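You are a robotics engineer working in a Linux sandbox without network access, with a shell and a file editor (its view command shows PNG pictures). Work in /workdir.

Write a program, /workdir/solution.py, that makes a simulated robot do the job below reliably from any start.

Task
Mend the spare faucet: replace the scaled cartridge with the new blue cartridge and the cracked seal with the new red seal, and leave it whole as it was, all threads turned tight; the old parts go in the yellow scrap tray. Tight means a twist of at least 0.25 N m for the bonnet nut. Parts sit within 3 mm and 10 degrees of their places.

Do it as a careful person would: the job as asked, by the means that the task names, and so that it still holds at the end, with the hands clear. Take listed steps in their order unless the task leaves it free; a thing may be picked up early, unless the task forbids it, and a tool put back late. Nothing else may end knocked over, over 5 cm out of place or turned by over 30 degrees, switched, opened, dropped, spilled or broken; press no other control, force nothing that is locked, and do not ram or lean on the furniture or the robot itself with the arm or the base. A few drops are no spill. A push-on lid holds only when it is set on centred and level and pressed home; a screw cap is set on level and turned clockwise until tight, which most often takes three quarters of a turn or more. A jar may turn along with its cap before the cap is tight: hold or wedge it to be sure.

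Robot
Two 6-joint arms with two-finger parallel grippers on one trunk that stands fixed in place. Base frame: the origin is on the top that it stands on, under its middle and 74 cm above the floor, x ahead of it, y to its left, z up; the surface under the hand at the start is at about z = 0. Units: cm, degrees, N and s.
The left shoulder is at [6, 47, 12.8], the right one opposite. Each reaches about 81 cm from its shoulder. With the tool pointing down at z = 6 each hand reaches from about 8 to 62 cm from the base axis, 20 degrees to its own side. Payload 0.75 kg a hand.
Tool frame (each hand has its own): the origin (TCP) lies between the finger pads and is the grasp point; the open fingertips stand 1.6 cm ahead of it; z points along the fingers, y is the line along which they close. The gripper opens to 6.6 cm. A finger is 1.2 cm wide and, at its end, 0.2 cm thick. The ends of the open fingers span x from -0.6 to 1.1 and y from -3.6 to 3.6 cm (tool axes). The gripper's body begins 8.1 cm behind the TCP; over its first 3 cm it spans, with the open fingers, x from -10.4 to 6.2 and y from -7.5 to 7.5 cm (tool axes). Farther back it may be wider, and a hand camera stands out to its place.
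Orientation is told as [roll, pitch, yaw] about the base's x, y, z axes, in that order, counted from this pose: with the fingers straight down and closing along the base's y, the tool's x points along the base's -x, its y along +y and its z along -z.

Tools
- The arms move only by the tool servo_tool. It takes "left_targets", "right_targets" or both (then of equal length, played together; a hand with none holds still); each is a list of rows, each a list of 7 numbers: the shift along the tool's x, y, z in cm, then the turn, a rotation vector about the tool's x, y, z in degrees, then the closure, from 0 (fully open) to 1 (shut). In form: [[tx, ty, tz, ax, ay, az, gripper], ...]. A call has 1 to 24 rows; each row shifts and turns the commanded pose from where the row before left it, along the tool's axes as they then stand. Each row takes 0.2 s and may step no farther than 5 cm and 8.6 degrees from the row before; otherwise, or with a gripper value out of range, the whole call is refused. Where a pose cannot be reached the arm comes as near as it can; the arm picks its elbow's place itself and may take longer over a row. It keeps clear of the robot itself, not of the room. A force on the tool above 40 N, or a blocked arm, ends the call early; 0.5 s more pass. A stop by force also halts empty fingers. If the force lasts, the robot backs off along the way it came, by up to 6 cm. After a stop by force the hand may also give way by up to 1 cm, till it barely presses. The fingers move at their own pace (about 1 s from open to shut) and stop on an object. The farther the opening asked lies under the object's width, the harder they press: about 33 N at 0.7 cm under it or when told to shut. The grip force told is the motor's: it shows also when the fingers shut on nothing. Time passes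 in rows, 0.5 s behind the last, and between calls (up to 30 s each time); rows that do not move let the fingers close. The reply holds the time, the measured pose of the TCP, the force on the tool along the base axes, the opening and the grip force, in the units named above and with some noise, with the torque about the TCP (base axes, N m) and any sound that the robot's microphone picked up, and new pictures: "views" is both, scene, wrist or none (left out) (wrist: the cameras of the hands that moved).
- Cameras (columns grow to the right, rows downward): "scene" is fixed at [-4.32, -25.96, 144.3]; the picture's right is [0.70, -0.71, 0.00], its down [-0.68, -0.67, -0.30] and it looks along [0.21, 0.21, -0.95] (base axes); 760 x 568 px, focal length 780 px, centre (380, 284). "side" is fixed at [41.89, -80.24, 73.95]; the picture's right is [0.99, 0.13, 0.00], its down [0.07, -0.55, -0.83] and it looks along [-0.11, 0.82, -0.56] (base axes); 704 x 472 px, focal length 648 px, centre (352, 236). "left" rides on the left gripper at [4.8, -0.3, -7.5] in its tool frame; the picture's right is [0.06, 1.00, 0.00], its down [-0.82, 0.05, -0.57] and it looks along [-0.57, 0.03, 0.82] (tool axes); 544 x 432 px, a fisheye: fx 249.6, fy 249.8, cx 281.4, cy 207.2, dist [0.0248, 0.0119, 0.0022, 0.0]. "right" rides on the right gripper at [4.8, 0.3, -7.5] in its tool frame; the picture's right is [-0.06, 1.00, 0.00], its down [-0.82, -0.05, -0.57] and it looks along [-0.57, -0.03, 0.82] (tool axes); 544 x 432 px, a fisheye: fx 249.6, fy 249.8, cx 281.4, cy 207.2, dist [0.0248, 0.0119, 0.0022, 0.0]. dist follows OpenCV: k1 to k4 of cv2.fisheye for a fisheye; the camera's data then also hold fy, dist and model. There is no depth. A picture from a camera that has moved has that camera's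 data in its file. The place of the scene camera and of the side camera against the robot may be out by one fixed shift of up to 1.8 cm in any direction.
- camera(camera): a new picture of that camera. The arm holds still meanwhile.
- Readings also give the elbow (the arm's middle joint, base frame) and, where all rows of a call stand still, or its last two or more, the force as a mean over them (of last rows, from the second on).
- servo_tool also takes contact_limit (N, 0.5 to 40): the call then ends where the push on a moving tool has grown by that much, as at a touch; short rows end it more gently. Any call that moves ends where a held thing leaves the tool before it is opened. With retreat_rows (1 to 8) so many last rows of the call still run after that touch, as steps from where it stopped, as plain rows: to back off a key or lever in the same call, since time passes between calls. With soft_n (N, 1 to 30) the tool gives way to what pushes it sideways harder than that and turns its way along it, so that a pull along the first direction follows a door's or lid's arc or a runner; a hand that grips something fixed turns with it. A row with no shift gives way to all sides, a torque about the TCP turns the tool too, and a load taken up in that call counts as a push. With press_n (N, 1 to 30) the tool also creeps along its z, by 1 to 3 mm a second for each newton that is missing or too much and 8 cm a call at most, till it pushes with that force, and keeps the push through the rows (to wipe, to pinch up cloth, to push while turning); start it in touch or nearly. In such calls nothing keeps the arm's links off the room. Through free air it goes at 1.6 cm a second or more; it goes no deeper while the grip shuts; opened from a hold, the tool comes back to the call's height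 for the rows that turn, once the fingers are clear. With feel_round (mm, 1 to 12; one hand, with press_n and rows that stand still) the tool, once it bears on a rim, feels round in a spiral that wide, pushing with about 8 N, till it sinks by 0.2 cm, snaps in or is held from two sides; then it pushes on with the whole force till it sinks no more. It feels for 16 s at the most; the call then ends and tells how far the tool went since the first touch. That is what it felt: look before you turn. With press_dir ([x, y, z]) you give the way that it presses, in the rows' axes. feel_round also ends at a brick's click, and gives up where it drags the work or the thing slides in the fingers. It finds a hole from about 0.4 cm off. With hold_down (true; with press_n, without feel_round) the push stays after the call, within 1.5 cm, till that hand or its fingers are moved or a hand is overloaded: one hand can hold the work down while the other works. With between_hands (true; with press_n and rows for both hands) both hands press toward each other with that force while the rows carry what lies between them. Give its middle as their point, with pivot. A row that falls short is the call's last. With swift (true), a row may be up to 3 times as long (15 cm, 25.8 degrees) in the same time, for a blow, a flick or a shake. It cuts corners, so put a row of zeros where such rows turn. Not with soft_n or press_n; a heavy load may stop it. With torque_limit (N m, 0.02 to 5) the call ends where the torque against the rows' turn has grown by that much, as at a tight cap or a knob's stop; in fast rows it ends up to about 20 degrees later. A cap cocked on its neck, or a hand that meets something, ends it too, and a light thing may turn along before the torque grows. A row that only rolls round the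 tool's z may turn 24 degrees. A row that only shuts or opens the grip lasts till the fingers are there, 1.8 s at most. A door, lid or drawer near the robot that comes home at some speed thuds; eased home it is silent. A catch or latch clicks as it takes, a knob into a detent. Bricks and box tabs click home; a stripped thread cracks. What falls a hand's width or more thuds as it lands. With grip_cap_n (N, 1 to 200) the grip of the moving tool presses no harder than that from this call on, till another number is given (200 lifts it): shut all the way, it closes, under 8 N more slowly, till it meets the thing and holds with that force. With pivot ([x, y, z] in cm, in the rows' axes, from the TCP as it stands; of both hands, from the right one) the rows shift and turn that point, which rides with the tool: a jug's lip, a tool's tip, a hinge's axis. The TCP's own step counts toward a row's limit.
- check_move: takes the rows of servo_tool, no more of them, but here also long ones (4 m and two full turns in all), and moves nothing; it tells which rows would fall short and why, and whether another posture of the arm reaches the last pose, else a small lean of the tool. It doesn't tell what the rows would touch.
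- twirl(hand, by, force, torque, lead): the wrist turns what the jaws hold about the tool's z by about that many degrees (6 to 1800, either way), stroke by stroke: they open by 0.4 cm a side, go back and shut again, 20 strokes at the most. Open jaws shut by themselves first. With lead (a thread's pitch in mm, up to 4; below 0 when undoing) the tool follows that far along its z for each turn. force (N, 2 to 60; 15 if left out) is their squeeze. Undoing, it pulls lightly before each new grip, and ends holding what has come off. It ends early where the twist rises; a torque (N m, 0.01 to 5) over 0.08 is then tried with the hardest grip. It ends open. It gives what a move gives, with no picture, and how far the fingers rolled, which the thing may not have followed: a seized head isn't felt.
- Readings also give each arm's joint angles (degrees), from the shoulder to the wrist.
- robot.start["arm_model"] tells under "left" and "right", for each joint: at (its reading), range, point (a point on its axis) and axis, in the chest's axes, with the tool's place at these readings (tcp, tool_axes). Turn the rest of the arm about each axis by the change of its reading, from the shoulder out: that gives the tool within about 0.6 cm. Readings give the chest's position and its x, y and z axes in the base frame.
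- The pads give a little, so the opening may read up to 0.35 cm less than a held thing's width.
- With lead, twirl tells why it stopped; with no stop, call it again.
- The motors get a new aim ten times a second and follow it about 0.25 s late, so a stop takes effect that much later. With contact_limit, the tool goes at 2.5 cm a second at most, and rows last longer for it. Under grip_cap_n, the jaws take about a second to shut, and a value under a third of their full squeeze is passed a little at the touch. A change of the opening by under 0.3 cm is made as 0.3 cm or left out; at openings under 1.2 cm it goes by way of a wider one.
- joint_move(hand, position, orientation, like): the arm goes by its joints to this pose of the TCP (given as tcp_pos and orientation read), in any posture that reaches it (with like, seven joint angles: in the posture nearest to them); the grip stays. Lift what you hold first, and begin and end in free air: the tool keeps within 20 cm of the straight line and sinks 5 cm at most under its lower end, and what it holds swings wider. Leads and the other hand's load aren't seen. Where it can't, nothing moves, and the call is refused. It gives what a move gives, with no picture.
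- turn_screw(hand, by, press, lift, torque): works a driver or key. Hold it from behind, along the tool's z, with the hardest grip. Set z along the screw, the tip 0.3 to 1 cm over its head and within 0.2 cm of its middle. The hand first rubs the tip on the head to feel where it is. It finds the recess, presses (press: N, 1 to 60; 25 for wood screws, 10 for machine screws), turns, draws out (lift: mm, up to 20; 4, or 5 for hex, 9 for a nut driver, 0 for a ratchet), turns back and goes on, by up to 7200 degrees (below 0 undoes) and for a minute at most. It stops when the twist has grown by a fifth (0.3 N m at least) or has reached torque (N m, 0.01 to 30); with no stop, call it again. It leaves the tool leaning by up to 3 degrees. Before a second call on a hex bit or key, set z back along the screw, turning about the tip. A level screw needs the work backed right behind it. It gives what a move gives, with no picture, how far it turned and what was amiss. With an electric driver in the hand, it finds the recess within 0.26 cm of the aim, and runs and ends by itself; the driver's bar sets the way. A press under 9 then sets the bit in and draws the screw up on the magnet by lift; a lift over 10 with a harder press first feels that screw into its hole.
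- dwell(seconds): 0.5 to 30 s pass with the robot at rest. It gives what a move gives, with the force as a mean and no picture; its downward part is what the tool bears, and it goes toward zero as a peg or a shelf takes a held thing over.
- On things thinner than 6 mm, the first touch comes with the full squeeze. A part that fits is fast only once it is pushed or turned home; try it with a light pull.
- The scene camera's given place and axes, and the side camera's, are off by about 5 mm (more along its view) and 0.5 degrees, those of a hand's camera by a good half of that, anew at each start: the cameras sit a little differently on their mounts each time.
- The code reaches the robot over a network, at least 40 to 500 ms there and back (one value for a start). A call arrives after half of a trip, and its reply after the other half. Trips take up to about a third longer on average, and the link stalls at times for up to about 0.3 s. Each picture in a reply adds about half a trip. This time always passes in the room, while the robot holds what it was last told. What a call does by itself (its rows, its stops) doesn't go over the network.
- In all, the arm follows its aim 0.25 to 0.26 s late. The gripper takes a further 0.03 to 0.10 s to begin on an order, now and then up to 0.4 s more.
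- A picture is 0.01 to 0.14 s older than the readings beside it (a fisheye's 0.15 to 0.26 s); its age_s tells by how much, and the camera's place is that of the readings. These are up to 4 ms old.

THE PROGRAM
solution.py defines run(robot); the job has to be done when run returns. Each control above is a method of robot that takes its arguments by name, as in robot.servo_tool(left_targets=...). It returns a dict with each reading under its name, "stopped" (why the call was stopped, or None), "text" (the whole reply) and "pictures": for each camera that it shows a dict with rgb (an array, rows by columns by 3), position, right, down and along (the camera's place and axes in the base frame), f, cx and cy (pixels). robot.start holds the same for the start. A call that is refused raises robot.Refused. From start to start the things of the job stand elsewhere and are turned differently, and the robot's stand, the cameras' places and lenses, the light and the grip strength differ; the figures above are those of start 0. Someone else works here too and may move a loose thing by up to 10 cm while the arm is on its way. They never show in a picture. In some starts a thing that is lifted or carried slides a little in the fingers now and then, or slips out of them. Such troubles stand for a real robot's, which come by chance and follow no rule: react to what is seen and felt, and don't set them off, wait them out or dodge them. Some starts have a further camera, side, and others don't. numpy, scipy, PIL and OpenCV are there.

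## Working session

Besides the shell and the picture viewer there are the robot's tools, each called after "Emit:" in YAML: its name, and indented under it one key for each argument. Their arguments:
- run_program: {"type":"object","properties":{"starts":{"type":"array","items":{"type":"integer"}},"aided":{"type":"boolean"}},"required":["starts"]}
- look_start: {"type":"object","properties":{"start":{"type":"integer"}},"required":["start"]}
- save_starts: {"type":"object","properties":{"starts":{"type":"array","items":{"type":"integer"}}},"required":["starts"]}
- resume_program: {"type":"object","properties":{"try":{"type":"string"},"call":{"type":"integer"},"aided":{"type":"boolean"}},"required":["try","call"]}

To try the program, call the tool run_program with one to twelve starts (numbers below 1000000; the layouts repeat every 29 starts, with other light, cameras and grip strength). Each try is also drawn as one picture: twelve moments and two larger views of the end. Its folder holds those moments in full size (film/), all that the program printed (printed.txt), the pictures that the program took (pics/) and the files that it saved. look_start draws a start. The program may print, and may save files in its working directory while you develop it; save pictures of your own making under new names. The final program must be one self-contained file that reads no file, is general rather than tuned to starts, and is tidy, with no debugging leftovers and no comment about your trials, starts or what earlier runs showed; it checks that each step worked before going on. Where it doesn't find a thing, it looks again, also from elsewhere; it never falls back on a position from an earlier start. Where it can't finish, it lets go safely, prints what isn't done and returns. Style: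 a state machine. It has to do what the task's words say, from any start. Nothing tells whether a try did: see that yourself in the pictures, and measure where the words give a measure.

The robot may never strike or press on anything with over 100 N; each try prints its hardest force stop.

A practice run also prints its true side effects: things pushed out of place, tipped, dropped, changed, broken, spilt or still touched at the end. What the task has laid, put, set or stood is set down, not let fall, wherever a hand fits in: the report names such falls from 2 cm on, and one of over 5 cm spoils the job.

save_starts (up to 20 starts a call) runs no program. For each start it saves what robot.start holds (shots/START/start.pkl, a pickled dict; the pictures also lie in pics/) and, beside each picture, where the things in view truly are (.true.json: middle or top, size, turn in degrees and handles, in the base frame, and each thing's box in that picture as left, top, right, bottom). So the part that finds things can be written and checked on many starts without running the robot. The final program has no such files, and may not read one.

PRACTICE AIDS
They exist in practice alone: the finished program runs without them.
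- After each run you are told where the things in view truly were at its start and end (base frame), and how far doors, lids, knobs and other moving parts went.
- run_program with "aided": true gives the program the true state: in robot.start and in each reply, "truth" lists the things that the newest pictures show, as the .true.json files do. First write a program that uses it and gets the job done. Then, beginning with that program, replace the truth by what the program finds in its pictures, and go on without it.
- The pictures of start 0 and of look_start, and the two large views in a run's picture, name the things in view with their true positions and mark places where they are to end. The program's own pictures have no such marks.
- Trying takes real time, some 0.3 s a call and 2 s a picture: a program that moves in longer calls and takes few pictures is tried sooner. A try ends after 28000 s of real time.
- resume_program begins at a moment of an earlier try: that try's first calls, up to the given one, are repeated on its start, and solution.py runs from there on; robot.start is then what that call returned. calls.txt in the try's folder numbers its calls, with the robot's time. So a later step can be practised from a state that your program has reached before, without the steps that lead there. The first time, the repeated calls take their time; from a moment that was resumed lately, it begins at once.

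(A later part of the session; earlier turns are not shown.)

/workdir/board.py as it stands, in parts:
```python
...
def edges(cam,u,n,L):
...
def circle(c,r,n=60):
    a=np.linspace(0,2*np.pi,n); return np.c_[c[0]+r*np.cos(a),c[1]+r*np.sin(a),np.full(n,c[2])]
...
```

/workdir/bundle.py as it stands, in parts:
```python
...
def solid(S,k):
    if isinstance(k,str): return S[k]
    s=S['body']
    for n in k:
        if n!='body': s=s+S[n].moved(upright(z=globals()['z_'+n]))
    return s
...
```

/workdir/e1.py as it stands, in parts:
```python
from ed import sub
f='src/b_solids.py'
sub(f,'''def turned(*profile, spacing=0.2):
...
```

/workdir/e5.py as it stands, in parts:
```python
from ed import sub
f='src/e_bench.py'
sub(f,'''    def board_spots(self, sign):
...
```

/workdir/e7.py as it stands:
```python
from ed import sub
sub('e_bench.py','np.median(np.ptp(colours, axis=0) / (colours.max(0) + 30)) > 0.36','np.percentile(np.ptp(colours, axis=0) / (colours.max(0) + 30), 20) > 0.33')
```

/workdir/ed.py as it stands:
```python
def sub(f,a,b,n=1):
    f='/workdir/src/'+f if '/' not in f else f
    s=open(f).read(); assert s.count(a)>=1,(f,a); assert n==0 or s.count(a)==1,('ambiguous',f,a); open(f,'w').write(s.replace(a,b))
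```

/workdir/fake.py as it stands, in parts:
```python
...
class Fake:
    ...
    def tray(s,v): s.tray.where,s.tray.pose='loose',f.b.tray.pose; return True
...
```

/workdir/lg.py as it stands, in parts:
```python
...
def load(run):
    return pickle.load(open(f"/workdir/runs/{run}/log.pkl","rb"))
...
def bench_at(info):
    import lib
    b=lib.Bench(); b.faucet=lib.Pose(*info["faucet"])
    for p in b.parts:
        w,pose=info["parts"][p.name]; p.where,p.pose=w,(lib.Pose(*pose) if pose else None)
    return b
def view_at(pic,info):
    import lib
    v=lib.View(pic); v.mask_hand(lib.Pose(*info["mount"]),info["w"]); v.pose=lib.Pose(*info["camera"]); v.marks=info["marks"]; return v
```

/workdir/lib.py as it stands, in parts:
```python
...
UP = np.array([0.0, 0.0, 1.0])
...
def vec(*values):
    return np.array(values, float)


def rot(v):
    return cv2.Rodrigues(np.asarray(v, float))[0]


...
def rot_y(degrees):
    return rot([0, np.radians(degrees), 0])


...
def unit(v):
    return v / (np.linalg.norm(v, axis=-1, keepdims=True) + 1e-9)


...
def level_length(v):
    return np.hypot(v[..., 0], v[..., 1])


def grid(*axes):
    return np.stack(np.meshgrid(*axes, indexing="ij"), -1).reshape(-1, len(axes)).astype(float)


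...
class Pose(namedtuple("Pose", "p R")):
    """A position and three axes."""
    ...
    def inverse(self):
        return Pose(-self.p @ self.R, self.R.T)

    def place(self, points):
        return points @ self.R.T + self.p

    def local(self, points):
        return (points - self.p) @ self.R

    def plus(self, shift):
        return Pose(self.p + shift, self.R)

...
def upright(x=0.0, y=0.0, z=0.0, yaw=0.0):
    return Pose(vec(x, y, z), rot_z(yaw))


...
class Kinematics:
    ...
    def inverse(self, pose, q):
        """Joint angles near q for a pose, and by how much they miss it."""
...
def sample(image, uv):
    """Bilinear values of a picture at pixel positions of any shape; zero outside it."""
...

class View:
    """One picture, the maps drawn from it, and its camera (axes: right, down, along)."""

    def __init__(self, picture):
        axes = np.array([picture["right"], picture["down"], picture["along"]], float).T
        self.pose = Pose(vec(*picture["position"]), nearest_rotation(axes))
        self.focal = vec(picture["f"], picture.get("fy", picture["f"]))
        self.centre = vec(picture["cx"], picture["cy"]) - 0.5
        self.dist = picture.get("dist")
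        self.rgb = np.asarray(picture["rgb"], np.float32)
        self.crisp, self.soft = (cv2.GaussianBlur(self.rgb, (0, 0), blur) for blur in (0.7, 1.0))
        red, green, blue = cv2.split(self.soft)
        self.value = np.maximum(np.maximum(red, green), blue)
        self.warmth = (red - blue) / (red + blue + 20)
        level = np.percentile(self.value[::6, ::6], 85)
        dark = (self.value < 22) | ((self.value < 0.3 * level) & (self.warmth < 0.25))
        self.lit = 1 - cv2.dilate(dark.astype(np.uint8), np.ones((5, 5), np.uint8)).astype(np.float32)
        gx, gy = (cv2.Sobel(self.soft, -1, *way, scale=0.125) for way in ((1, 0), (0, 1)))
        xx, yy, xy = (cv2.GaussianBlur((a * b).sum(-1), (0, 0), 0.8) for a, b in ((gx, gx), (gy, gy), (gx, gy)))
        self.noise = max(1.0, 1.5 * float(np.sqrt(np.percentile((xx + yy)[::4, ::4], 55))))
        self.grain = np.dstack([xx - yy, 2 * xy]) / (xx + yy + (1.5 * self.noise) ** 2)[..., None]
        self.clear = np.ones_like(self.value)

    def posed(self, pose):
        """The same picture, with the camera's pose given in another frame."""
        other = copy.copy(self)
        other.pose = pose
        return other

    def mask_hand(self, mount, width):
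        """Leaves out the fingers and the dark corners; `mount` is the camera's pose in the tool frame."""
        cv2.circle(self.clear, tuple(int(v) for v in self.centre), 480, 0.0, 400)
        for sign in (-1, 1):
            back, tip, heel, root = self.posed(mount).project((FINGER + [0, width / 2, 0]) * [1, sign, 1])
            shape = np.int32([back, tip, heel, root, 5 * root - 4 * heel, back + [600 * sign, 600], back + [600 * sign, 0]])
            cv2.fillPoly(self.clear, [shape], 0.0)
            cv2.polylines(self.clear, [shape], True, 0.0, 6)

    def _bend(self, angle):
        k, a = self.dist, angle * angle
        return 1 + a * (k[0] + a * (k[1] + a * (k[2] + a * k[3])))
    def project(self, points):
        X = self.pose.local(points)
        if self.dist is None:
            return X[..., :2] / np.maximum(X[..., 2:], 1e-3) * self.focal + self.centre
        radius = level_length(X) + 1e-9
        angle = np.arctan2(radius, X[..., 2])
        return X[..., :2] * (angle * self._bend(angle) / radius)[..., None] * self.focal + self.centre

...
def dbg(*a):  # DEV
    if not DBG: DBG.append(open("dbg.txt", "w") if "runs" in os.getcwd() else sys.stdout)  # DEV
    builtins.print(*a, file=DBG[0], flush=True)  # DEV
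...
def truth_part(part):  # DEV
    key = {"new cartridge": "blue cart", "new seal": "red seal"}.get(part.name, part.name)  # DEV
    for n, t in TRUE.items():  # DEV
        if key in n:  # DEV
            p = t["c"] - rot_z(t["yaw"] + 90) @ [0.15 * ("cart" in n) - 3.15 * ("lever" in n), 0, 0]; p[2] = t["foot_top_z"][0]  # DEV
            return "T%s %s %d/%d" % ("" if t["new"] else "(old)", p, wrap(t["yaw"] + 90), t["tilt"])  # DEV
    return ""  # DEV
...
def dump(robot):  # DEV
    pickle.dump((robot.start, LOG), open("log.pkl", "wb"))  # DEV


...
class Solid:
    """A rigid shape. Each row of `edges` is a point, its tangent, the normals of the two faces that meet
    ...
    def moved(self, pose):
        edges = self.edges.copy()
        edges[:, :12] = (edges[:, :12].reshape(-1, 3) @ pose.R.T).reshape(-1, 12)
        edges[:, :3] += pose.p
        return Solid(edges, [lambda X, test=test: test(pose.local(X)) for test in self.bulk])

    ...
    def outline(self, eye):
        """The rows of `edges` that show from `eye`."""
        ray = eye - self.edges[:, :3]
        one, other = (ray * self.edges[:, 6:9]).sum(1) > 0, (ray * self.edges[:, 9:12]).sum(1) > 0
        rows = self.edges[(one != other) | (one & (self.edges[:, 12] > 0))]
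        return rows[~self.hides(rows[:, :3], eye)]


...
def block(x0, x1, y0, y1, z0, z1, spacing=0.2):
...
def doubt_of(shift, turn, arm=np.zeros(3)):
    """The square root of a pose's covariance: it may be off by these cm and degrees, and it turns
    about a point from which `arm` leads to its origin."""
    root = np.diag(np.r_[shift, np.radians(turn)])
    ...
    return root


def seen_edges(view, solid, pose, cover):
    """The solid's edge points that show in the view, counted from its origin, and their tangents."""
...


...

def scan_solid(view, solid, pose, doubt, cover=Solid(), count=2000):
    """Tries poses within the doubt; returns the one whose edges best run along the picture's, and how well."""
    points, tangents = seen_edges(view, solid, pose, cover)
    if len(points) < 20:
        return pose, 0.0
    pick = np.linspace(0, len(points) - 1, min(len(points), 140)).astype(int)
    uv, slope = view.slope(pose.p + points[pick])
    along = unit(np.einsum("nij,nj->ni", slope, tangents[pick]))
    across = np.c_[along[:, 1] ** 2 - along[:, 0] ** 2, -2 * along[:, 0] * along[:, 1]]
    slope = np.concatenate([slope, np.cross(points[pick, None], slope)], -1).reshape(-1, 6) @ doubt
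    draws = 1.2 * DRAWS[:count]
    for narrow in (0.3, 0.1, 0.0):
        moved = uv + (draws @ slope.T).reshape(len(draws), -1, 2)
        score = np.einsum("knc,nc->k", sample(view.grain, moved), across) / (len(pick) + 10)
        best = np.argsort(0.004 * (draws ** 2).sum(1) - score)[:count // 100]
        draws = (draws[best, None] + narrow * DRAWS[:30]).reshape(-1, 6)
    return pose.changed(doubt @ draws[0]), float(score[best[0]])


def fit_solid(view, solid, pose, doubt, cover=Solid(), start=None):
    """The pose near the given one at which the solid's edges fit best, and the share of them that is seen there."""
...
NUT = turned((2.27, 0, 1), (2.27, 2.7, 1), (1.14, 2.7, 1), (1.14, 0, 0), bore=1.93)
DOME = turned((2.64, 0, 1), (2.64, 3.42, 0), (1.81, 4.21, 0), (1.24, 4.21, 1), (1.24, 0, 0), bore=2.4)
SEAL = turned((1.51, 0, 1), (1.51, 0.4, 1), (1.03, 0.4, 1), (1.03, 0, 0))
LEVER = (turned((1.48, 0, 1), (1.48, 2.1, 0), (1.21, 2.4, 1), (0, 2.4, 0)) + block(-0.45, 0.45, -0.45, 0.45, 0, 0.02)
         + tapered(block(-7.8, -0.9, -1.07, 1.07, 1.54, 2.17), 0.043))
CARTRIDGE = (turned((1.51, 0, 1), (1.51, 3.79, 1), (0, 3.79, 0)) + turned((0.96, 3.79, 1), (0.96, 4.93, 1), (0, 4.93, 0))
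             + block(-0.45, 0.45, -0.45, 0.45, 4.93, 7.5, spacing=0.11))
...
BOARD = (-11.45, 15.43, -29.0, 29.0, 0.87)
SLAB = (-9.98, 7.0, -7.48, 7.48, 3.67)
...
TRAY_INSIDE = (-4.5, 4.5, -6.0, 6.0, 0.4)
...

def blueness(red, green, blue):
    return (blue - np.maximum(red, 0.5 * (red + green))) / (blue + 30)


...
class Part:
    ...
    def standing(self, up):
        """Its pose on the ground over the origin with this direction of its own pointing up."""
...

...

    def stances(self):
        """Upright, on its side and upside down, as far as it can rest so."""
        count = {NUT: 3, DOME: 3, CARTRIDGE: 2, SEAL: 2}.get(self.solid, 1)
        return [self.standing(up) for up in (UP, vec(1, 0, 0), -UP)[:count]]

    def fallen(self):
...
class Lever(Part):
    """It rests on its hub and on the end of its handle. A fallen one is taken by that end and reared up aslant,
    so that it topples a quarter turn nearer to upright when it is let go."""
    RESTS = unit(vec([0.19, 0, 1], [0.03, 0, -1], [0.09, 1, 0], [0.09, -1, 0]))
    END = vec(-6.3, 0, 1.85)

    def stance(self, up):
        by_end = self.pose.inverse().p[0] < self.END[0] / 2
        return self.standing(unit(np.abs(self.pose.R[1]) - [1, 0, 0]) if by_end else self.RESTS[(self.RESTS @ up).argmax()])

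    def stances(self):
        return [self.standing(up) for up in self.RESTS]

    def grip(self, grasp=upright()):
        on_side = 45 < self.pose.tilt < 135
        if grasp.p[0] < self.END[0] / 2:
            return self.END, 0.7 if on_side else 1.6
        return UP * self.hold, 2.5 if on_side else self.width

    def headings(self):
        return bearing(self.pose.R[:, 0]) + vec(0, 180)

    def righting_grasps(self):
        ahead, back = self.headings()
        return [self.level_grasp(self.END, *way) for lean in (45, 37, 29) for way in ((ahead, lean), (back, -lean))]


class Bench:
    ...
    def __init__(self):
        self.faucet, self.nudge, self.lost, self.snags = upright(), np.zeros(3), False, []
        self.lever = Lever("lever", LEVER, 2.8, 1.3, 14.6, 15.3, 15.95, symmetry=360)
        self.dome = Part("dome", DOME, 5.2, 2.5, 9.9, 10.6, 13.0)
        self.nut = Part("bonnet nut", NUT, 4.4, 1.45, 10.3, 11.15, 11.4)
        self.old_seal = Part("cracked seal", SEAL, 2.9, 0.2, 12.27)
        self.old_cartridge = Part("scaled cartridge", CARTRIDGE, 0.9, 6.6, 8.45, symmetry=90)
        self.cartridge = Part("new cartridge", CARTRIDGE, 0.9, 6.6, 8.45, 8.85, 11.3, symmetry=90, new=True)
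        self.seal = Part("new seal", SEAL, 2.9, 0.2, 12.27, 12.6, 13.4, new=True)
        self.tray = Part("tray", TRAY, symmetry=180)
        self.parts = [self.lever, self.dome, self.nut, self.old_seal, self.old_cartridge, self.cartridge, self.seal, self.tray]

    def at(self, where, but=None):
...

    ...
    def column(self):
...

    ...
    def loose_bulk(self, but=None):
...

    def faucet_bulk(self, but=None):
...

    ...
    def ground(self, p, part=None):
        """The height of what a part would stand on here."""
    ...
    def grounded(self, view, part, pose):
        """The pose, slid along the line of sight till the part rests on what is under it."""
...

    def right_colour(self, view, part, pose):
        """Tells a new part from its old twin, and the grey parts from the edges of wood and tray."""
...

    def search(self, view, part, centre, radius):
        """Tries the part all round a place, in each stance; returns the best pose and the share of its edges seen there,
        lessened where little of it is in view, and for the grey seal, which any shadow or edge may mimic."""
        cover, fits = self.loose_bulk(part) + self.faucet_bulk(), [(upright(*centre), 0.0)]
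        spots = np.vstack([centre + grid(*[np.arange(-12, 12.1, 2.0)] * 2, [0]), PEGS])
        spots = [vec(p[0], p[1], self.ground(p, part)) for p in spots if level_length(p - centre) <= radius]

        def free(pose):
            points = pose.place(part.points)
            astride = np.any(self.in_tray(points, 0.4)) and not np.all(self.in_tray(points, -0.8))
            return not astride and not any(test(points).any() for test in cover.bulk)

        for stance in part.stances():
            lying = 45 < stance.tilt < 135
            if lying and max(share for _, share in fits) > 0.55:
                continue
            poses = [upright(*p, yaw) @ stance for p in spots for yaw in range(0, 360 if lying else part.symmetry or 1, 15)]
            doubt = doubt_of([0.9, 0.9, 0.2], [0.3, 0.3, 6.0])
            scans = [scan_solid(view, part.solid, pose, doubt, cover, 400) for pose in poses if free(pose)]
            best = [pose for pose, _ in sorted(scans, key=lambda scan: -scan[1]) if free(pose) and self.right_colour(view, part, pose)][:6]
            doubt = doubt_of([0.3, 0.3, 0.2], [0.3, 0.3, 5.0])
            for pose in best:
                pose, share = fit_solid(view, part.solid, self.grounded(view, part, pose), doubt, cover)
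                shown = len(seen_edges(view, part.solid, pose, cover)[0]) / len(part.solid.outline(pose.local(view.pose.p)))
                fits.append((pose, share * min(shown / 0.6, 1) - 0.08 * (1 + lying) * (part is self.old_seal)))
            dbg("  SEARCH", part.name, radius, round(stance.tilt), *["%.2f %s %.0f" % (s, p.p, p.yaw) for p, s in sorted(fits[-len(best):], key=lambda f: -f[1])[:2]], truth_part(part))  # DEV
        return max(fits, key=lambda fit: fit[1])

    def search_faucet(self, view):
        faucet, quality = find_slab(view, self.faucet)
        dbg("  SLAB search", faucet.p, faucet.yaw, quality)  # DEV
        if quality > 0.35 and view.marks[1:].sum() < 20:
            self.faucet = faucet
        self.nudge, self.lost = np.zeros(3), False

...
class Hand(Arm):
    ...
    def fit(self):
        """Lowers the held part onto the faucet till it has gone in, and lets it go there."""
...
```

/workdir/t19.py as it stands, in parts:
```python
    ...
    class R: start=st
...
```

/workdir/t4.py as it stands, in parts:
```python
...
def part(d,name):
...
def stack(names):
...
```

View /workdir/pics/m.png

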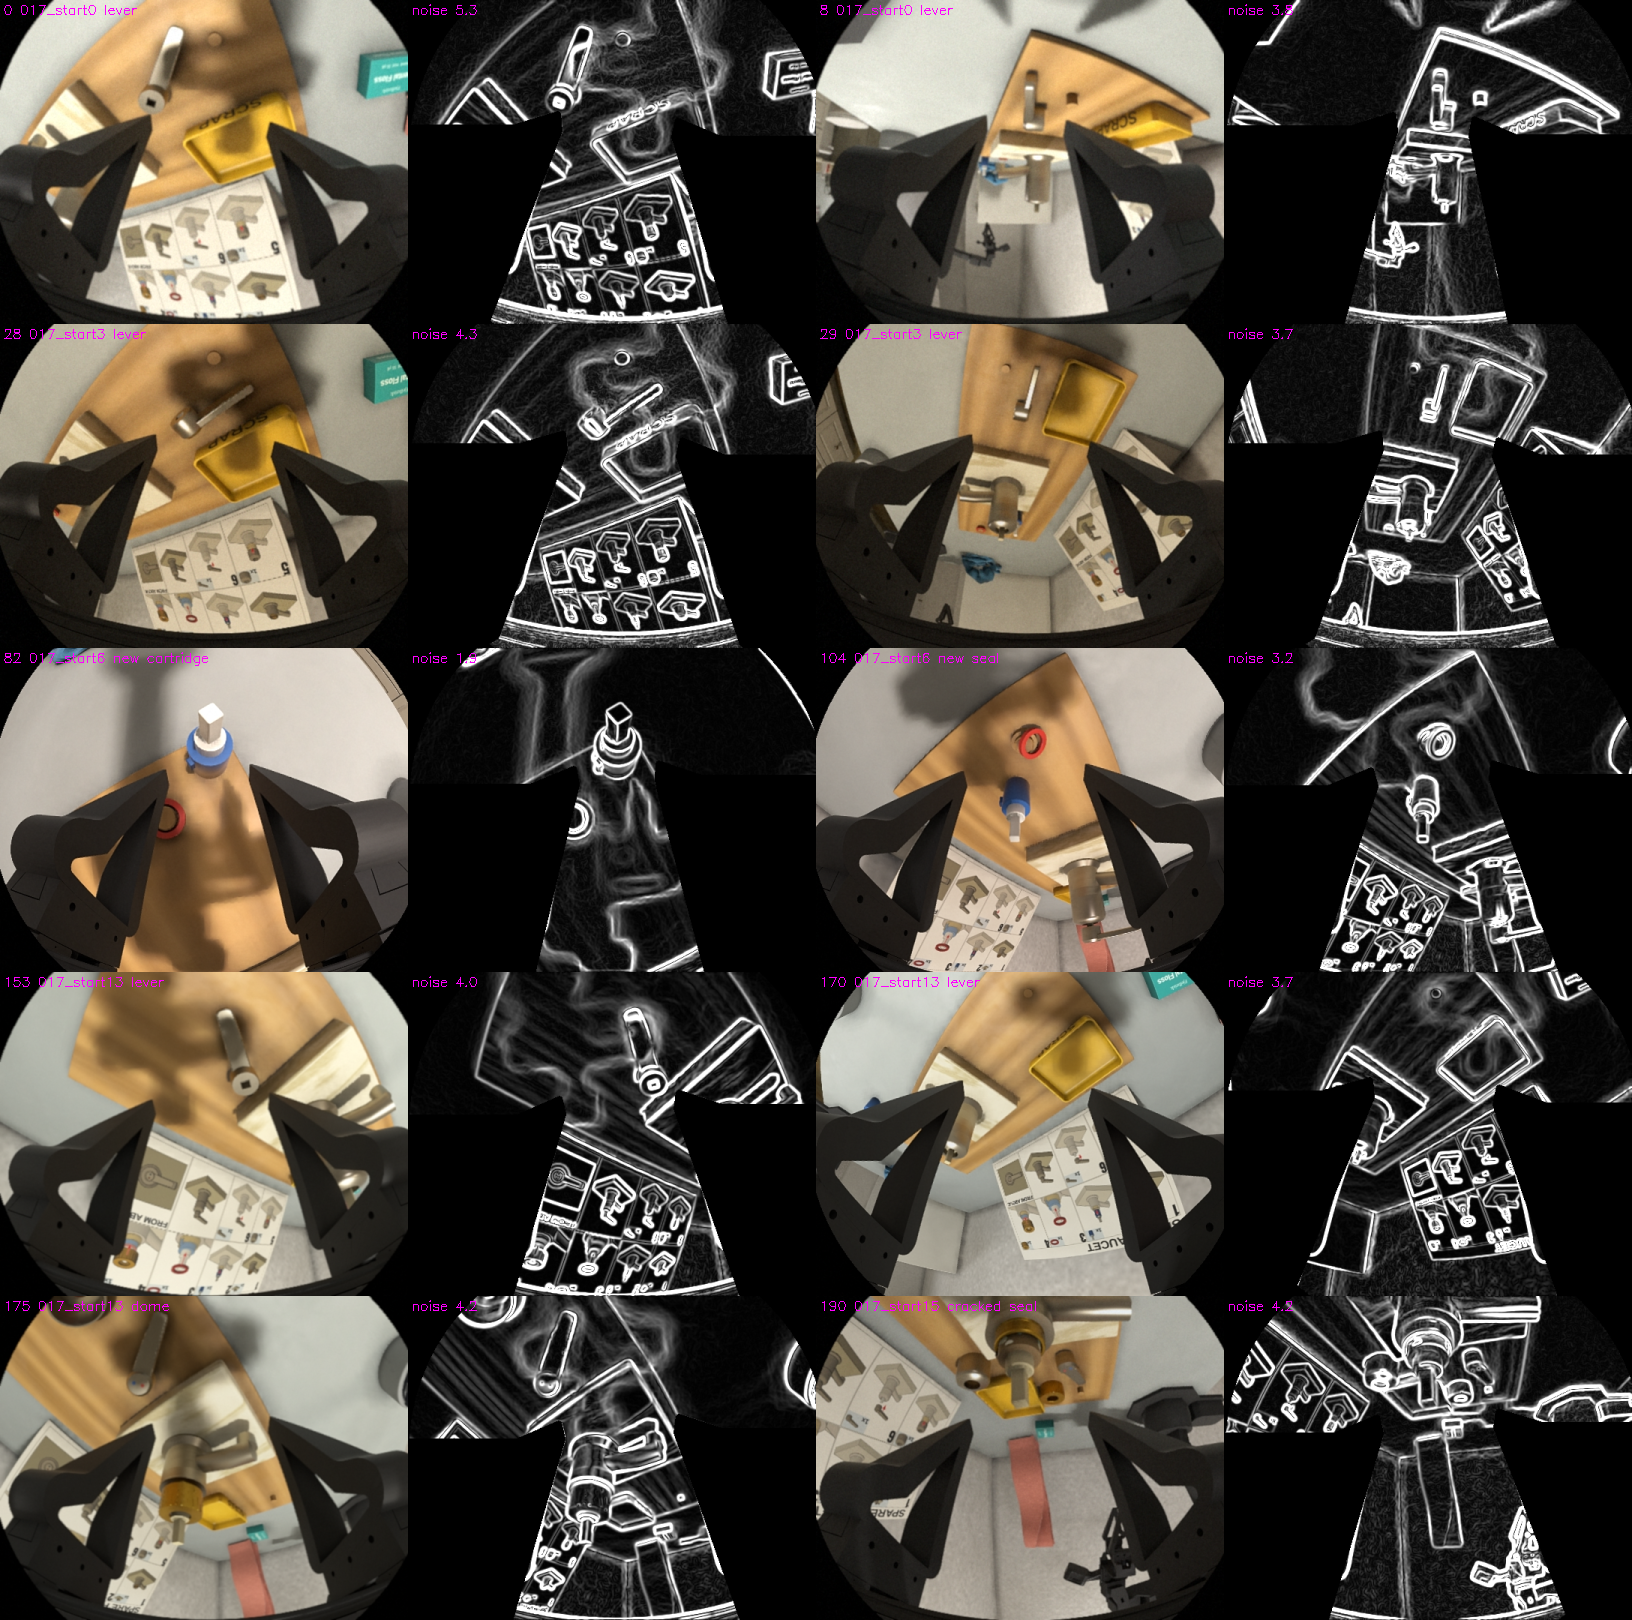

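```bash
cd /workdir; cat > e8.py <<'E'
from ed import sub
sub("a_base.py", '''        gx, gy = (cv2.Sobel(self.soft, -1, *way, scale=0.125) for way in ((1, 0), (0, 1)))
        xx, yy, xy = (cv2.GaussianBlur((a * b).sum(-1), (0, 0), 0.8) for a, b in ((gx, gx), (gy, gy), (gx, gy)))
        self.noise = max(1.0, 1.5 * float(np.sqrt(np.percentile((xx + yy)[::4, ::4], 55))))
        self.grain = np.dstack([xx - yy, 2 * xy]) / (xx + yy + (1.5 * self.noise) ** 2)[..., None]
        self.clear = np.ones_like(self.value)
''', '''        self.clear = np.ones_like(self.value)
        self._find_edges(self.soft, 1.0)

    def _find_edges(self, image, least_noise):
        gx, gy = (cv2.Sobel(image, -1, *way, scale=0.125) for way in ((1, 0), (0, 1)))
        xx, yy, xy = (cv2.GaussianBlur((a * b).sum(-1), (0, 0), 0.8) for a, b in ((gx, gx), (gy, gy), (gx, gy)))
        self.noise = max(least_noise, 1.5 * float(np.sqrt(np.percentile((xx + yy)[::4, ::4], 55))))
        self.grain = np.dstack([xx - yy, 2 * xy]) / (xx + yy + (1.5 * self.noise) ** 2)[..., None]

    def bold(self, known):
        """The same view, in which only strong edges count, and none that run through the known points."""
        other, level = copy.copy(self), cv2.GaussianBlur(self.value, (0, 0), 2.0)[..., None] + 30
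        other.crisp, other.clear = BOLD[0] * np.log(self.crisp + 40), self.clear.copy()
        for u, v in np.int32(self.project(known)):
            cv2.circle(other.clear, (int(u), int(v)), 3, 0.0, -1)
        other._find_edges(BOLD[0] * np.log(self.soft + 40), BOLD[1])
        other.grain *= other.clear[..., None]
        return other
''')
sub("a_base.py", "class View:", "BOLD = [100, 3.0]\n\n\nclass View:")
sub("b_solids.py", '''def scan_solid(''', '''def doubled(along):
    """The grain of edges that run along these directions in a picture."""
    along = unit(along)
    return np.stack([along[..., 1] ** 2 - along[..., 0] ** 2, -2 * along[..., 0] * along[..., 1]], -1)


def sweep_solid(view, solid, stances, spots, count):
    """Roughly tries each stance at each spot; returns so many of the best poses."""
    grain, scores = cv2.GaussianBlur(view.grain, (0, 0), 130 / np.linalg.norm(view.pose.p - spots.mean(0))), []
    for stance in stances:
        rows = solid.outline(stance.local(view.pose.p - spots.mean(0)))
        rows = rows[np.linspace(0, len(rows) - 1, 50).astype(int)]
        points = spots[:, None] + stance.place(rows[:, :3])
        uv = view.project(points)
        scores.append((sample(grain, uv) * doubled(view.project(points + 0.01 * rows[:, 3:6] @ stance.R.T) - uv)).sum((1, 2)))
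    return [stances[k // len(spots)].plus(spots[k % len(spots)]) for k in np.argsort(-np.ravel(scores))[:count]]


def scan_solid(''')
sub("b_solids.py", '''    along = unit(np.einsum("nij,nj->ni", slope, tangents[pick]))
    across = np.c_[along[:, 1] ** 2 - along[:, 0] ** 2, -2 * along[:, 0] * along[:, 1]]
''', '''    across = doubled(np.einsum("nij,nj->ni", slope, tangents[pick]))
''')
sub("e_bench.py", '''    def stances(self):
        """Upright, on its side and upside down, as far as it can rest so."""
        count = {NUT: 3, DOME: 3, CARTRIDGE: 2, SEAL: 2}.get(self.solid, 1)
        return [self.standing(up) for up in (UP, vec(1, 0, 0), -UP)[:count]]
''', '''    def stances(self):
        """How it may rest by itself, and how it may lean on something."""
        resting, leaning = {CARTRIDGE: ([0, 90], [65, 90, 115]), SEAL: ([0], [20, 50, 80])}.get(self.solid, ([0, 90, 180], [30, 70, 110, 150]))
        return [[self.standing(rot_y(tilt) @ UP) for tilt in tilts] for tilts in (resting, leaning)]
''')
sub("e_bench.py", '''        return [self.standing(up) for up in self.RESTS]
''', '''        return [[self.standing(up) for up in ups] for ups in (self.RESTS, [rot(vec(roll, 0, 0)) @ UP for roll in np.arange(8) * np.pi / 4])]
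''')
sub("e_bench.py", '''    END = vec(-6.3, 0, 1.85)
''', '''    END = vec(-6.3, 0, 1.85)

    def __init__(self):
        super().__init__("lever", LEVER, 2.8, 1.3, 14.6, 15.3, 15.95, symmetry=360)
        self.middle = vec(-2.5, 0, 1.5)
''')
sub("e_bench.py", '''Lever("lever", LEVER, 2.8, 1.3, 14.6, 15.3, 15.95, symmetry=360)''', "Lever()")
s=open("src/e_bench.py").read()
a=s.index("    def search(self, view, part, centre, radius):"); b=s.index("    def search_faucet")
s=s[:a]+'''    def known_edges(self, eye, but):
        """Points on the edges that all but one part show to the eye."""
        solids = [block(*BOARD[:4], 0, BOARD[4]), block(*SLAB[:4], BOARD[4], SLAB[4]).moved(self.axis()), self.column().moved(self.axis())]
        solids += [part.solid.moved(part.pose) for part in self.at("loose", but)]
        if self.tray.where:
            solids += [Solid(block(*TRAY_INSIDE, 2.5).edges).moved(self.tray.pose)]
        return np.vstack([solid.outline(eye)[:, :3] for solid in solids])

    def search(self, view, part, centre, radius):
        """Tries the part all round a place, resting and then leaning; returns the best pose and the share of its edges
        seen there, lessened where little of it is in view."""
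        view, cover = view.bold(self.known_edges(view.pose.p, part)), self.loose_bulk(part) + self.faucet_bulk()
        spots = centre + grid(*[np.arange(-radius, radius + 0.1, 1.0)] * 2, [0])
        spots = spots[(level_length(spots - centre) <= radius) & (spots[:, 0] < BOARD[1] + 2)]
        spots = np.array([vec(x, y, self.ground(vec(x, y, 0), part)) for x, y, _ in spots]).reshape(-1, 3)
        busy = cv2.GaussianBlur(np.linalg.norm(view.grain, axis=-1) ** 3, (0, 0), 10.0)
        spots, fits = spots[sample(busy, view.project(spots + UP * part.middle[2])) > 0.01], [(upright(*centre), 0.0)]

        def free(pose):
            points = pose.place(part.points)
            return np.any([test(points) for test in cover.bulk], 0).mean() < 0.05 and self.right_colour(view, part, pose)

        for stances, tilt in zip(part.stances(), (0.3, 9.0)):
            if len(spots) == 0 or max(share for _, share in fits) > ENOUGH[0]:
                break
            for stance in stances:
                round_one = abs(stance.R[2, 2]) > 0.999 and part.solid is not LEVER
                poses = sweep_solid(view, part.solid, [upright(yaw=yaw) @ stance for yaw in range(0, round_one and (part.symmetry or 1) or 360, 15)], spots, 40)
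                arm = -stance.R @ part.middle
                scans = [scan_solid(view, part.solid, pose, doubt_of([0.6, 0.6, 0.2], [tilt, tilt, 6.0], -pose.R @ part.middle), cover, 400) for pose in list(filter(free, poses))[:10]]
                for pose, _ in sorted(scans, key=lambda scan: -scan[1])[:2]:
                    for slack in (1.0, 0.4)[:1 + (tilt > 1)]:
                        doubt = slack * doubt_of([0.3, 0.3, 0.2], [tilt, tilt, 5.0], -pose.R @ part.middle)
                        pose, share = fit_solid(view, part.solid, self.grounded(view, part, pose), doubt, cover)
                    shown = len(seen_edges(view, part.solid, pose, cover)[0]) / len(part.solid.outline(pose.local(view.pose.p)))
                    fits.append((pose, (share * min(shown / 0.6, 1) - ENOUGH[1] * (tilt > 1)) * free(pose)))
        FITS[:] = fits  # DEV
        pose, share = max(fits, key=lambda fit: fit[1])
        dbg("  SEARCH", part.name, radius, len(spots), "%.2f %s %.0f/%.0f" % (share, pose.place(part.middle), pose.yaw, pose.tilt), truth_part(part))  # DEV
        return pose, share

'''+s[b:]
s=s.replace("def blueness(","ENOUGH = [0.55, 0.06]\nFITS = []  # DEV\n\n\ndef blueness(")
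open("src/e_bench.py","w").write(s)
E
PYTHONPATH=. python3 e8.py; python3 build.py lib; cat > t32.py <<'E'
import os; os.environ["OMP_NUM_THREADS"]="1"
from lg import *
import lib, time
from lib import *
lib.dbg=lambda *a:None
cases=pickle.load(open("cases.pkl","rb"))
def one(k):
    run,name,pic,i,tr=cases[k]
    b=bench_at(i); v=view_at(pic,i); part=[p for p in b.parts if p.name==name][0]; part.where=None
    mid=(part.solid.edges[:,:3].max(0)+part.solid.edges[:,:3].min(0))/2
    axis=v.pose@Pose(*i["mount"]).inverse()
    tool=axis; c=tool.p+tool.R[:,2]*(2-tool.p[2])/tool.R[2,2]; dist=(2-tool.p[2])/tool.R[2,2]
    radius=16 if dist>19 else 3
    if dist<9: c=tr["c"]*1.0
    t=time.time(); pose,share=b.search(v,part,c,radius); t=time.time()-t
    err=np.linalg.norm(pose.place(mid)-tr["c"])
    inview=sample(v.clear,v.project(tr["c"][None]))[0]>0.5
    near=level_length(tr["c"]-c)
    good=max([s for p,s in lib.FITS if np.linalg.norm(p.place(mid)-tr["c"])<0.8],default=0)
    bad=max([s for p,s in lib.FITS if np.linalg.norm(p.place(mid)-tr["c"])>2.5],default=0)
    return k,run[9:],name,tr["tilt"],radius,near,inview,share,err,pose.tilt,good,bad,t
if __name__=="__main__":
    from multiprocessing import Pool
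    ks=list(map(int,sys.argv[1:])) or range(len(cases))
    res=Pool(2).map(one,ks); pickle.dump(res,open("res.pkl","wb"))
    for r in res:
        if "cartridge" in r[2] and r[7]>0.5 and r[8]<0.6: continue
        print("%3d s%-2s %-13s T%3d r%2d off%3.0f vis%d share %.2f err %4.1f tilt %3.0f good %.2f bad %.2f %.1fs"%r)
E
time python3 t32.py
```

```text
  0 s0  lever         T178 r 3 off  5 vis1 share 0.28 err  0.9 tilt  11 good 0.22 bad 0.18 1.8s
  1 s0  lever         T178 r 3 off  2 vis1 share 0.49 err  0.3 tilt 178 good 0.49 bad 0.15 1.8s
  2 s0  lever         T178 r 3 off  0 vis1 share 0.45 err  0.1 tilt 178 good 0.45 bad 0.12 1.8s
  3 s0  lever         T 90 r16 off 15 vis0 share 0.50 err 15.8 tilt  17 good 0.44 bad 0.50 2.6s
  4 s0  lever         T 90 r 3 off  4 vis1 share 0.49 err  0.3 tilt  94 good 0.49 bad 0.16 1.8s
  5 s0  lever         T 90 r 3 off  4 vis1 share 0.56 err  0.2 tilt  90 good 0.56 bad 0.22 0.5s
  6 s0  lever         T 90 r 3 off  0 vis1 share 0.57 err  3.0 tilt  90 good 0.48 bad 0.57 0.5s
  7 s0  lever         T 90 r 3 off  0 vis1 share 0.66 err  2.8 tilt  93 good 0.55 bad 0.66 1.7s
  8 s0  lever         T 90 r 3 off  3 vis1 share 0.40 err  1.6 tilt  90 good 0.24 bad 0.25 1.7s
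  9 s0  lever         T 90 r 3 off  0 vis1 share 0.44 err  4.5 tilt  88 good 0.00 bad 0.44 1.7s
 10 s0  lever         T 90 r 3 off  3 vis1 share 0.44 err  0.4 tilt  90 good 0.44 bad 0.07 1.9s
 11 s0  lever         T 90 r16 off  3 vis1 share 0.54 err  0.2 tilt  90 good 0.54 bad 0.51 2.4s
 12 s0  lever         T 90 r 3 off  3 vis1 share 0.41 err  1.2 tilt 100 good 0.37 bad 0.16 1.6s
 13 s0  lever         T 90 r16 off  3 vis1 share 0.44 err  0.3 tilt  90 good 0.44 bad 0.33 2.4s
 14 s2  lever         T178 r 3 off  6 vis1 share 0.13 err  6.5 tilt  90 good 0.00 bad 0.13 1.8s
 15 s2  lever         T178 r16 off  6 vis1 share 0.53 err 17.7 tilt  45 good 0.28 bad 0.53 2.9s
 16 s2  lever         T178 r 3 off 12 vis1 share 0.14 err  9.4 tilt  11 good 0.00 bad 0.14 1.7s
 17 s2  lever         T178 r16 off  6 vis1 share 0.46 err  0.5 tilt  90 good 0.46 bad 0.00 2.7s
 18 s2  lever         T178 r 3 off 19 vis0 share 0.33 err 21.5 tilt  90 good 0.00 bad 0.33 1.7s
 19 s2  lever         T178 r 3 off 22 vis1 share 0.33 err 19.1 tilt 106 good 0.00 bad 0.33 1.7s
 20 s2  lever         T178 r16 off 21 vis0 share 0.16 err 15.6 tilt  58 good 0.00 bad 0.16 2.3s
 21 s2  dome          T 90 r 3 off 25 vis0 share 0.58 err 22.7 tilt 107 good 0.00 bad 0.58 0.7s
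 22 s2  dome          T 90 r16 off 25 vis1 share 0.36 err 23.5 tilt  90 good 0.00 bad 0.36 1.1s
 23 s2  dome          T 90 r 3 off 22 vis0 share 0.14 err 21.1 tilt   0 good 0.00 bad 0.14 0.6s
 24 s2  dome          T 90 r16 off 25 vis0 share 0.34 err 23.3 tilt  77 good 0.00 bad 0.34 1.1s
 25 s2  dome          T 90 r 3 off 18 vis0 share 0.15 err 17.1 tilt  90 good 0.00 bad 0.15 0.7s
 26 s2  dome          T 90 r16 off 27 vis0 share 0.53 err 21.9 tilt 100 good 0.00 bad 0.53 1.2s
 27 s2  dome          T 90 r 3 off 21 vis0 share 0.13 err 19.0 tilt  90 good 0.00 bad 0.13 0.7s
 28 s3  lever         T 90 r 3 off  0 vis1 share 0.49 err  0.9 tilt  70 good 0.46 bad 0.22 1.7s
 29 s3  lever         T 90 r16 off  0 vis1 share 0.67 err  0.1 tilt  90 good 0.67 bad 0.00 0.9s
 30 s3  lever         T 90 r 3 off  3 vis1 share 0.49 err  1.5 tilt  72 good 0.41 bad 0.17 1.9s
 31 s3  lever         T 90 r16 off  0 vis1 share 0.64 err 14.3 tilt 127 good 0.58 bad 0.64 2.6s
 32 s3  lever         T 90 r 3 off 11 vis0 share 0.11 err 10.5 tilt  75 good 0.00 bad 0.11 1.7s
 33 s3  lever         T 90 r16 off  2 vis1 share 0.63 err 13.6 tilt 124 good 0.50 bad 0.63 2.8s
 34 s3  lever         T 90 r 3 off 10 vis1 share 0.14 err  8.6 tilt  90 good 0.00 bad 0.14 1.9s
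 35 s3  lever         T 90 r 3 off  0 vis1 share 0.58 err  2.5 tilt  90 good 0.45 bad 0.58 0.5s
 36 s3  lever         T 90 r 3 off  0 vis1 share 0.33 err  1.6 tilt  90 good 0.25 bad 0.29 1.8s
 37 s3  lever         T 90 r 3 off  0 vis1 share 0.33 err  2.5 tilt  85 good 0.20 bad 0.30 1.7s
 38 s3  lever         T 11 r 3 off 12 vis0 share 0.37 err 16.9 tilt  24 good 0.00 bad 0.37 1.6s
 39 s3  lever         T 11 r 3 off  5 vis1 share 0.52 err  0.1 tilt  10 good 0.52 bad 0.29 1.6s
 40 s3  lever         T 11 r 3 off  4 vis1 share 0.63 err  0.1 tilt  11 good 0.63 bad 0.00 0.5s
 41 s3  lever         T 11 r 3 off  0 vis1 share 0.54 err  0.2 tilt  10 good 0.54 bad 0.29 1.7s
 42 s5  new cartridge T 90 r 3 off  7 vis1 share 0.36 err  2.0 tilt 129 good 0.00 bad 0.27 0.4s
 46 s5  new cartridge T 90 r 3 off  2 vis1 share 0.60 err  4.3 tilt  90 good 0.00 bad 0.60 0.3s
 47 s5  new cartridge T 90 r 3 off  0 vis1 share 0.51 err  4.3 tilt  90 good 0.45 bad 0.51 0.6s
 58 s5  new cartridge T 90 r 3 off  7 vis1 share 0.00 err  7.5 tilt   0 good 0.00 bad 0.00 0.2s
 67 s5  new seal      T  0 r 3 off  3 vis1 share 0.76 err  0.0 tilt   0 good 0.76 bad 0.00 0.1s
 68 s5  new seal      T  0 r 3 off  0 vis1 share 0.79 err  0.1 tilt   0 good 0.79 bad 0.00 0.1s
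 69 s5  new seal      T  0 r 3 off  0 vis1 share 0.70 err  0.1 tilt   0 good 0.70 bad 0.00 0.1s
 70 s5  new seal      T  0 r 3 off  0 vis1 share 0.70 err  0.1 tilt   0 good 0.70 bad 0.00 0.1s
 71 s5  new seal      T  0 r 3 off  0 vis1 share 0.80 err  0.2 tilt   0 good 0.80 bad 0.00 0.1s
 72 s5  new seal      T  0 r 3 off  0 vis1 share 0.72 err  0.1 tilt   0 good 0.72 bad 0.00 0.1s
 73 s5  new seal      T  0 r 3 off  0 vis1 share 0.71 err  0.1 tilt   0 good 0.71 bad 0.00 0.1s
 74 s6  new cartridge T 90 r 3 off  9 vis1 share 0.00 err  9.5 tilt   0 good 0.00 bad 0.00 0.2s
 80 s6  new cartridge T 90 r 3 off  3 vis1 share 0.54 err  0.9 tilt  88 good 0.46 bad 0.22 0.8s
 81 s6  new cartridge T 90 r 3 off  0 vis1 share 0.48 err  3.2 tilt  90 good 0.00 bad 0.48 0.5s
 89 s6  new cartridge T 90 r 3 off  0 vis1 share 0.46 err  0.3 tilt  90 good 0.46 bad 0.13 0.7s
 91 s6  new cartridge T 90 r 3 off  2 vis1 share 0.43 err  0.4 tilt  90 good 0.43 bad 0.18 0.8s
 92 s6  new cartridge T 90 r 3 off  0 vis1 share 0.71 err  3.5 tilt  90 good 0.00 bad 0.71 0.2s
 99 s6  new seal      T 38 r 3 off  4 vis1 share 0.47 err  0.2 tilt   0 good 0.47 bad 0.00 0.2s
100 s6  new seal      T 38 r16 off  4 vis1 share 0.64 err  0.2 tilt   0 good 0.64 bad 0.00 0.1s
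101 s6  new seal      T 38 r 3 off  0 vis1 share 0.54 err  1.0 tilt  42 good 0.46 bad 0.00 0.4s
102 s6  new seal      T 38 r 3 off  0 vis1 share 0.51 err  1.2 tilt  39 good 0.49 bad 0.00 0.4s
103 s6  new seal      T 38 r 3 off  0 vis1 share 0.70 err  0.1 tilt  38 good 0.70 bad 0.00 0.4s
104 s6  new seal      T 38 r 3 off  1 vis1 share 0.58 err  1.0 tilt  41 good 0.40 bad 0.00 0.4s
105 s6  new seal      T 38 r16 off  1 vis1 share 0.56 err  0.1 tilt   0 good 0.56 bad 0.00 0.1s
106 s7  lever         T 18 r 3 off  7 vis1 share 0.26 err  6.1 tilt  18 good 0.00 bad 0.26 1.6s
107 s7  lever         T 18 r16 off  7 vis1 share 0.82 err  0.4 tilt  11 good 0.82 bad 0.35 0.7s
108 s7  lever         T 18 r 3 off  3 vis1 share 0.53 err  0.5 tilt  11 good 0.53 bad 0.22 1.6s
109 s7  lever         T 18 r 3 off  3 vis1 share 0.48 err  0.6 tilt 178 good 0.48 bad 0.24 1.6s
110 s7  lever         T 18 r 3 off  0 vis1 share 0.41 err  1.0 tilt  90 good 0.41 bad 0.25 1.6s
111 s7  lever         T 90 r 3 off  1 vis1 share 0.53 err  0.2 tilt  90 good 0.53 bad 0.39 1.7s
112 s7  lever         T 90 r 3 off  3 vis1 share 0.62 err  0.1 tilt  90 good 0.62 bad 0.38 0.5s
113 s7  lever         T 90 r 3 off  0 vis1 share 0.51 err  0.1 tilt  90 good 0.51 bad 0.27 1.6s
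114 s7  lever         T 17 r 3 off 12 vis0 share 0.04 err 12.6 tilt  90 good 0.00 bad 0.04 1.5s
115 s7  lever         T 17 r 3 off  6 vis1 share 0.35 err  6.2 tilt  18 good 0.00 bad 0.35 1.6s
116 s7  lever         T 17 r 3 off  4 vis1 share 0.54 err  0.6 tilt 178 good 0.54 bad 0.25 1.5s
117 s7  lever         T 17 r 3 off  0 vis1 share 0.54 err  2.7 tilt  90 good 0.51 bad 0.54 1.4s
118 s7  lever         T 58 r 3 off  4 vis1 share 0.20 err  3.3 tilt 169 good 0.00 bad 0.20 1.4s
119 s7  lever         T 58 r16 off  4 vis1 share 0.49 err  3.0 tilt  90 good 0.48 bad 0.49 2.3s
120 s7  lever         T 58 r 3 off  8 vis1 share 0.29 err 10.0 tilt 100 good 0.00 bad 0.29 1.6s
121 s7  lever         T 58 r16 off  5 vis1 share 0.61 err 16.4 tilt 129 good 0.45 bad 0.61 2.5s
122 s7  lever         T 58 r 3 off  9 vis1 share 0.17 err  6.5 tilt  90 good 0.00 bad 0.17 1.7s
123 s7  lever         T 58 r16 off  9 vis1 share 0.52 err 23.8 tilt  48 good 0.00 bad 0.52 2.7s
124 s7  lever         T 58 r 3 off  4 vis1 share 0.37 err  0.2 tilt 178 good 0.37 bad 0.09 1.7s
128 s10 new cartridge T 90 r 3 off  0 vis1 share 0.49 err  0.2 tilt  90 good 0.49 bad 0.18 0.7s
129 s10 new cartridge T 90 r 3 off  2 vis1 share 0.61 err  3.9 tilt  90 good 0.00 bad 0.61 0.2s
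130 s10 new cartridge T 90 r 3 off  0 vis1 share 0.58 err  4.2 tilt  90 good 0.00 bad 0.58 0.2s
136 s10 new seal      T  0 r 3 off  3 vis1 share 0.80 err  0.1 tilt   0 good 0.80 bad 0.00 0.1s
137 s10 new seal      T  0 r 3 off  0 vis1 share 0.84 err  0.0 tilt   0 good 0.84 bad 0.00 0.1s
138 s10 new seal      T  0 r 3 off  0 vis1 share 0.70 err  0.1 tilt   0 good 0.70 bad 0.00 0.1s
139 s10 new seal      T  0 r 3 off  1 vis1 share 0.78 err  0.1 tilt   0 good 0.78 bad 0.00 0.1s
140 s10 new seal      T  0 r 3 off  0 vis1 share 0.81 err  0.0 tilt   0 good 0.81 bad 0.00 0.1s
141 s10 new seal      T  0 r 3 off  0 vis1 share 0.75 err  0.1 tilt   0 good 0.75 bad 0.00 0.1s
142 s10 new seal      T  0 r 3 off  0 vis1 share 0.77 err  0.1 tilt   0 good 0.77 bad 0.00 0.1s
143 s10 new seal      T  0 r 3 off  0 vis1 share 0.81 err  0.0 tilt   0 good 0.81 bad 0.00 0.1s
144 s10 new seal      T  0 r 3 off  0 vis1 share 0.78 err  0.1 tilt   0 good 0.78 bad 0.00 0.1s
145 s10 new seal      T  0 r 3 off  0 vis1 share 0.75 err  0.1 tilt   0 good 0.75 bad 0.00 0.1s
146 s11 bonnet nut    T 90 r 3 off  4 vis1 share 0.58 err  0.1 tilt  90 good 0.58 bad 0.00 0.2s
147 s11 bonnet nut    T 90 r 3 off  1 vis1 share 0.79 err  0.2 tilt  90 good 0.79 bad 0.00 0.3s
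148 s11 bonnet nut    T 90 r 3 off  1 vis1 share 0.71 err  0.2 tilt  90 good 0.71 bad 0.00 0.3s
149 s11 bonnet nut    T 90 r 3 off  0 vis1 share 0.73 err  0.4 tilt  90 good 0.73 bad 0.00 0.3s
150 s11 bonnet nut    T 90 r 3 off  1 vis1 share 0.70 err  0.2 tilt  90 good 0.70 bad 0.00 0.3s
151 s11 bonnet nut    T 90 r 3 off  1 vis1 share 0.77 err  0.4 tilt  90 good 0.77 bad 0.00 0.2s
152 s11 bonnet nut    T 90 r 3 off  1 vis1 share 0.70 err  0.1 tilt  90 good 0.70 bad 0.00 0.3s
153 s13 lever         T178 r 3 off  3 vis1 share 0.46 err  0.3 tilt 175 good 0.46 bad 0.15 1.8s
154 s13 lever         T178 r 3 off  2 vis1 share 0.53 err  0.1 tilt 179 good 0.53 bad 0.19 1.7s
155 s13 lever         T178 r 3 off  0 vis1 share 0.53 err  0.1 tilt 179 good 0.53 bad 0.22 1.5s
156 s13 lever         T 90 r 3 off 14 vis0 share 0.01 err 15.1 tilt  11 good 0.00 bad 0.01 1.4s
157 s13 lever         T 90 r 3 off  5 vis1 share 0.32 err  0.5 tilt  11 good 0.32 bad 0.26 1.6s
158 s13 lever         T 90 r 3 off  4 vis1 share 0.62 err  0.2 tilt  90 good 0.62 bad 0.00 0.5s
159 s13 lever         T 90 r 3 off  0 vis1 share 0.61 err  0.3 tilt  90 good 0.61 bad 0.00 0.5s
160 s13 lever         T 11 r16 off 22 vis1 share 0.52 err 44.7 tilt   9 good 0.00 bad 0.52 2.3s
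161 s13 lever         T 11 r 3 off  4 vis1 share 0.50 err  0.9 tilt 155 good 0.43 bad 0.35 1.8s
162 s13 lever         T 11 r 3 off  4 vis1 share 0.62 err  0.2 tilt  11 good 0.62 bad 0.00 0.5s
163 s13 lever         T 11 r 3 off  0 vis1 share 0.59 err  0.3 tilt  11 good 0.59 bad 0.39 0.5s
164 s13 lever         T 11 r 3 off  3 vis1 share 0.55 err  0.2 tilt  11 good 0.55 bad 0.24 1.8s
165 s13 lever         T 11 r 3 off  4 vis1 share 0.38 err  4.1 tilt 128 good 0.00 bad 0.38 1.5s
166 s13 lever         T 11 r16 off  3 vis1 share 0.61 err  0.1 tilt  11 good 0.61 bad 0.00 0.9s
167 s13 lever         T 11 r 3 off  3 vis1 share 0.44 err  5.6 tilt 135 good 0.40 bad 0.44 1.7s
168 s13 lever         T 11 r16 off  3 vis1 share 0.64 err  0.0 tilt  11 good 0.64 bad 0.00 0.8s
169 s13 lever         T 11 r 3 off  3 vis1 share 0.40 err  0.4 tilt  17 good 0.40 bad 0.37 1.5s
170 s13 lever         T 11 r16 off 30 vis0 share 0.55 err 29.5 tilt  69 good 0.00 bad 0.55 2.6s
171 s13 dome          T142 r 3 off  9 vis1 share 0.43 err 10.7 tilt  95 good 0.00 bad 0.43 0.7s
172 s13 dome          T142 r16 off 10 vis1 share 0.43 err  0.0 tilt 142 good 0.43 bad 0.00 1.2s
173 s13 dome          T142 r 3 off 17 vis0 share 0.15 err 16.8 tilt  74 good 0.00 bad 0.15 0.7s
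174 s13 dome          T142 r16 off 10 vis1 share 0.43 err  0.1 tilt 141 good 0.43 bad 0.31 1.2s
175 s13 dome          T142 r 3 off 16 vis0 share 0.17 err 17.1 tilt 117 good 0.00 bad 0.17 0.6s
176 s13 dome          T142 r16 off  6 vis1 share 0.39 err  0.4 tilt  90 good 0.39 bad 0.25 1.0s
177 s13 dome          T142 r 3 off  0 vis1 share 0.47 err  0.1 tilt 140 good 0.47 bad 0.00 0.6s
178 s14 cracked seal  T180 r 3 off  5 vis1 share 0.13 err  8.5 tilt   0 good 0.00 bad 0.13 0.2s
179 s14 cracked seal  T180 r16 off  5 vis1 share 0.45 err  0.1 tilt   0 good 0.45 bad 0.14 0.5s
180 s14 cracked seal  T180 r 3 off  0 vis1 share 0.59 err  0.3 tilt   0 good 0.59 bad 0.00 0.1s
181 s14 cracked seal  T180 r16 off  5 vis1 share 0.48 err  0.1 tilt   0 good 0.48 bad 0.12 0.5s
182 s14 cracked seal  T180 r 3 off 13 vis1 share 0.19 err 12.4 tilt  82 good 0.00 bad 0.19 0.3s
183 s14 cracked seal  T180 r16 off  8 vis1 share 0.52 err  0.1 tilt   0 good 0.52 bad 0.30 0.7s
184 s14 cracked seal  T180 r 3 off 13 vis1 share 0.18 err 11.5 tilt  75 good 0.00 bad 0.18 0.4s
185 s15 cracked seal  T  0 r 3 off  5 vis1 share 0.72 err  0.1 tilt   0 good 0.72 bad 0.00 0.1s
186 s15 cracked seal  T  0 r 3 off  0 vis1 share 0.77 err  0.1 tilt   1 good 0.77 bad 0.00 0.1s
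187 s15 cracked seal  T  0 r 3 off  0 vis1 share 0.70 err  0.1 tilt   0 good 0.70 bad 0.00 0.1s
188 s15 cracked seal  T  0 r 3 off  1 vis1 share 0.76 err  0.1 tilt   0 good 0.76 bad 0.00 0.1s
189 s15 cracked seal  T  0 r16 off  2 vis1 share 0.53 err 15.4 tilt  57 good 0.00 bad 0.53 0.6s
190 s15 cracked seal  T  0 r16 off  1 vis1 share 0.00 err  1.6 tilt   0 good 0.00 bad 0.00 0.6s
191 s15 cracked seal  T  0 r16 off 30 vis1 share 0.50 err 22.4 tilt  22 good 0.00 bad 0.50 0.6s
192 s15 cracked seal  T  0 r 3 off 21 vis1 share 0.39 err 22.7 tilt  81 good 0.00 bad 0.39 0.4s
193 s15 cracked seal  T  0 r16 off 35 vis1 share 0.38 err 24.1 tilt   0 good 0.00 bad 0.38 0.6s
194 s15 cracked seal  T  0 r 3 off 41 vis1 share 0.32 err 38.2 tilt  56 good 0.00 bad 0.32 0.4s
real	1m26.676s
user	2m48.806s
sys	0m1.490s
```

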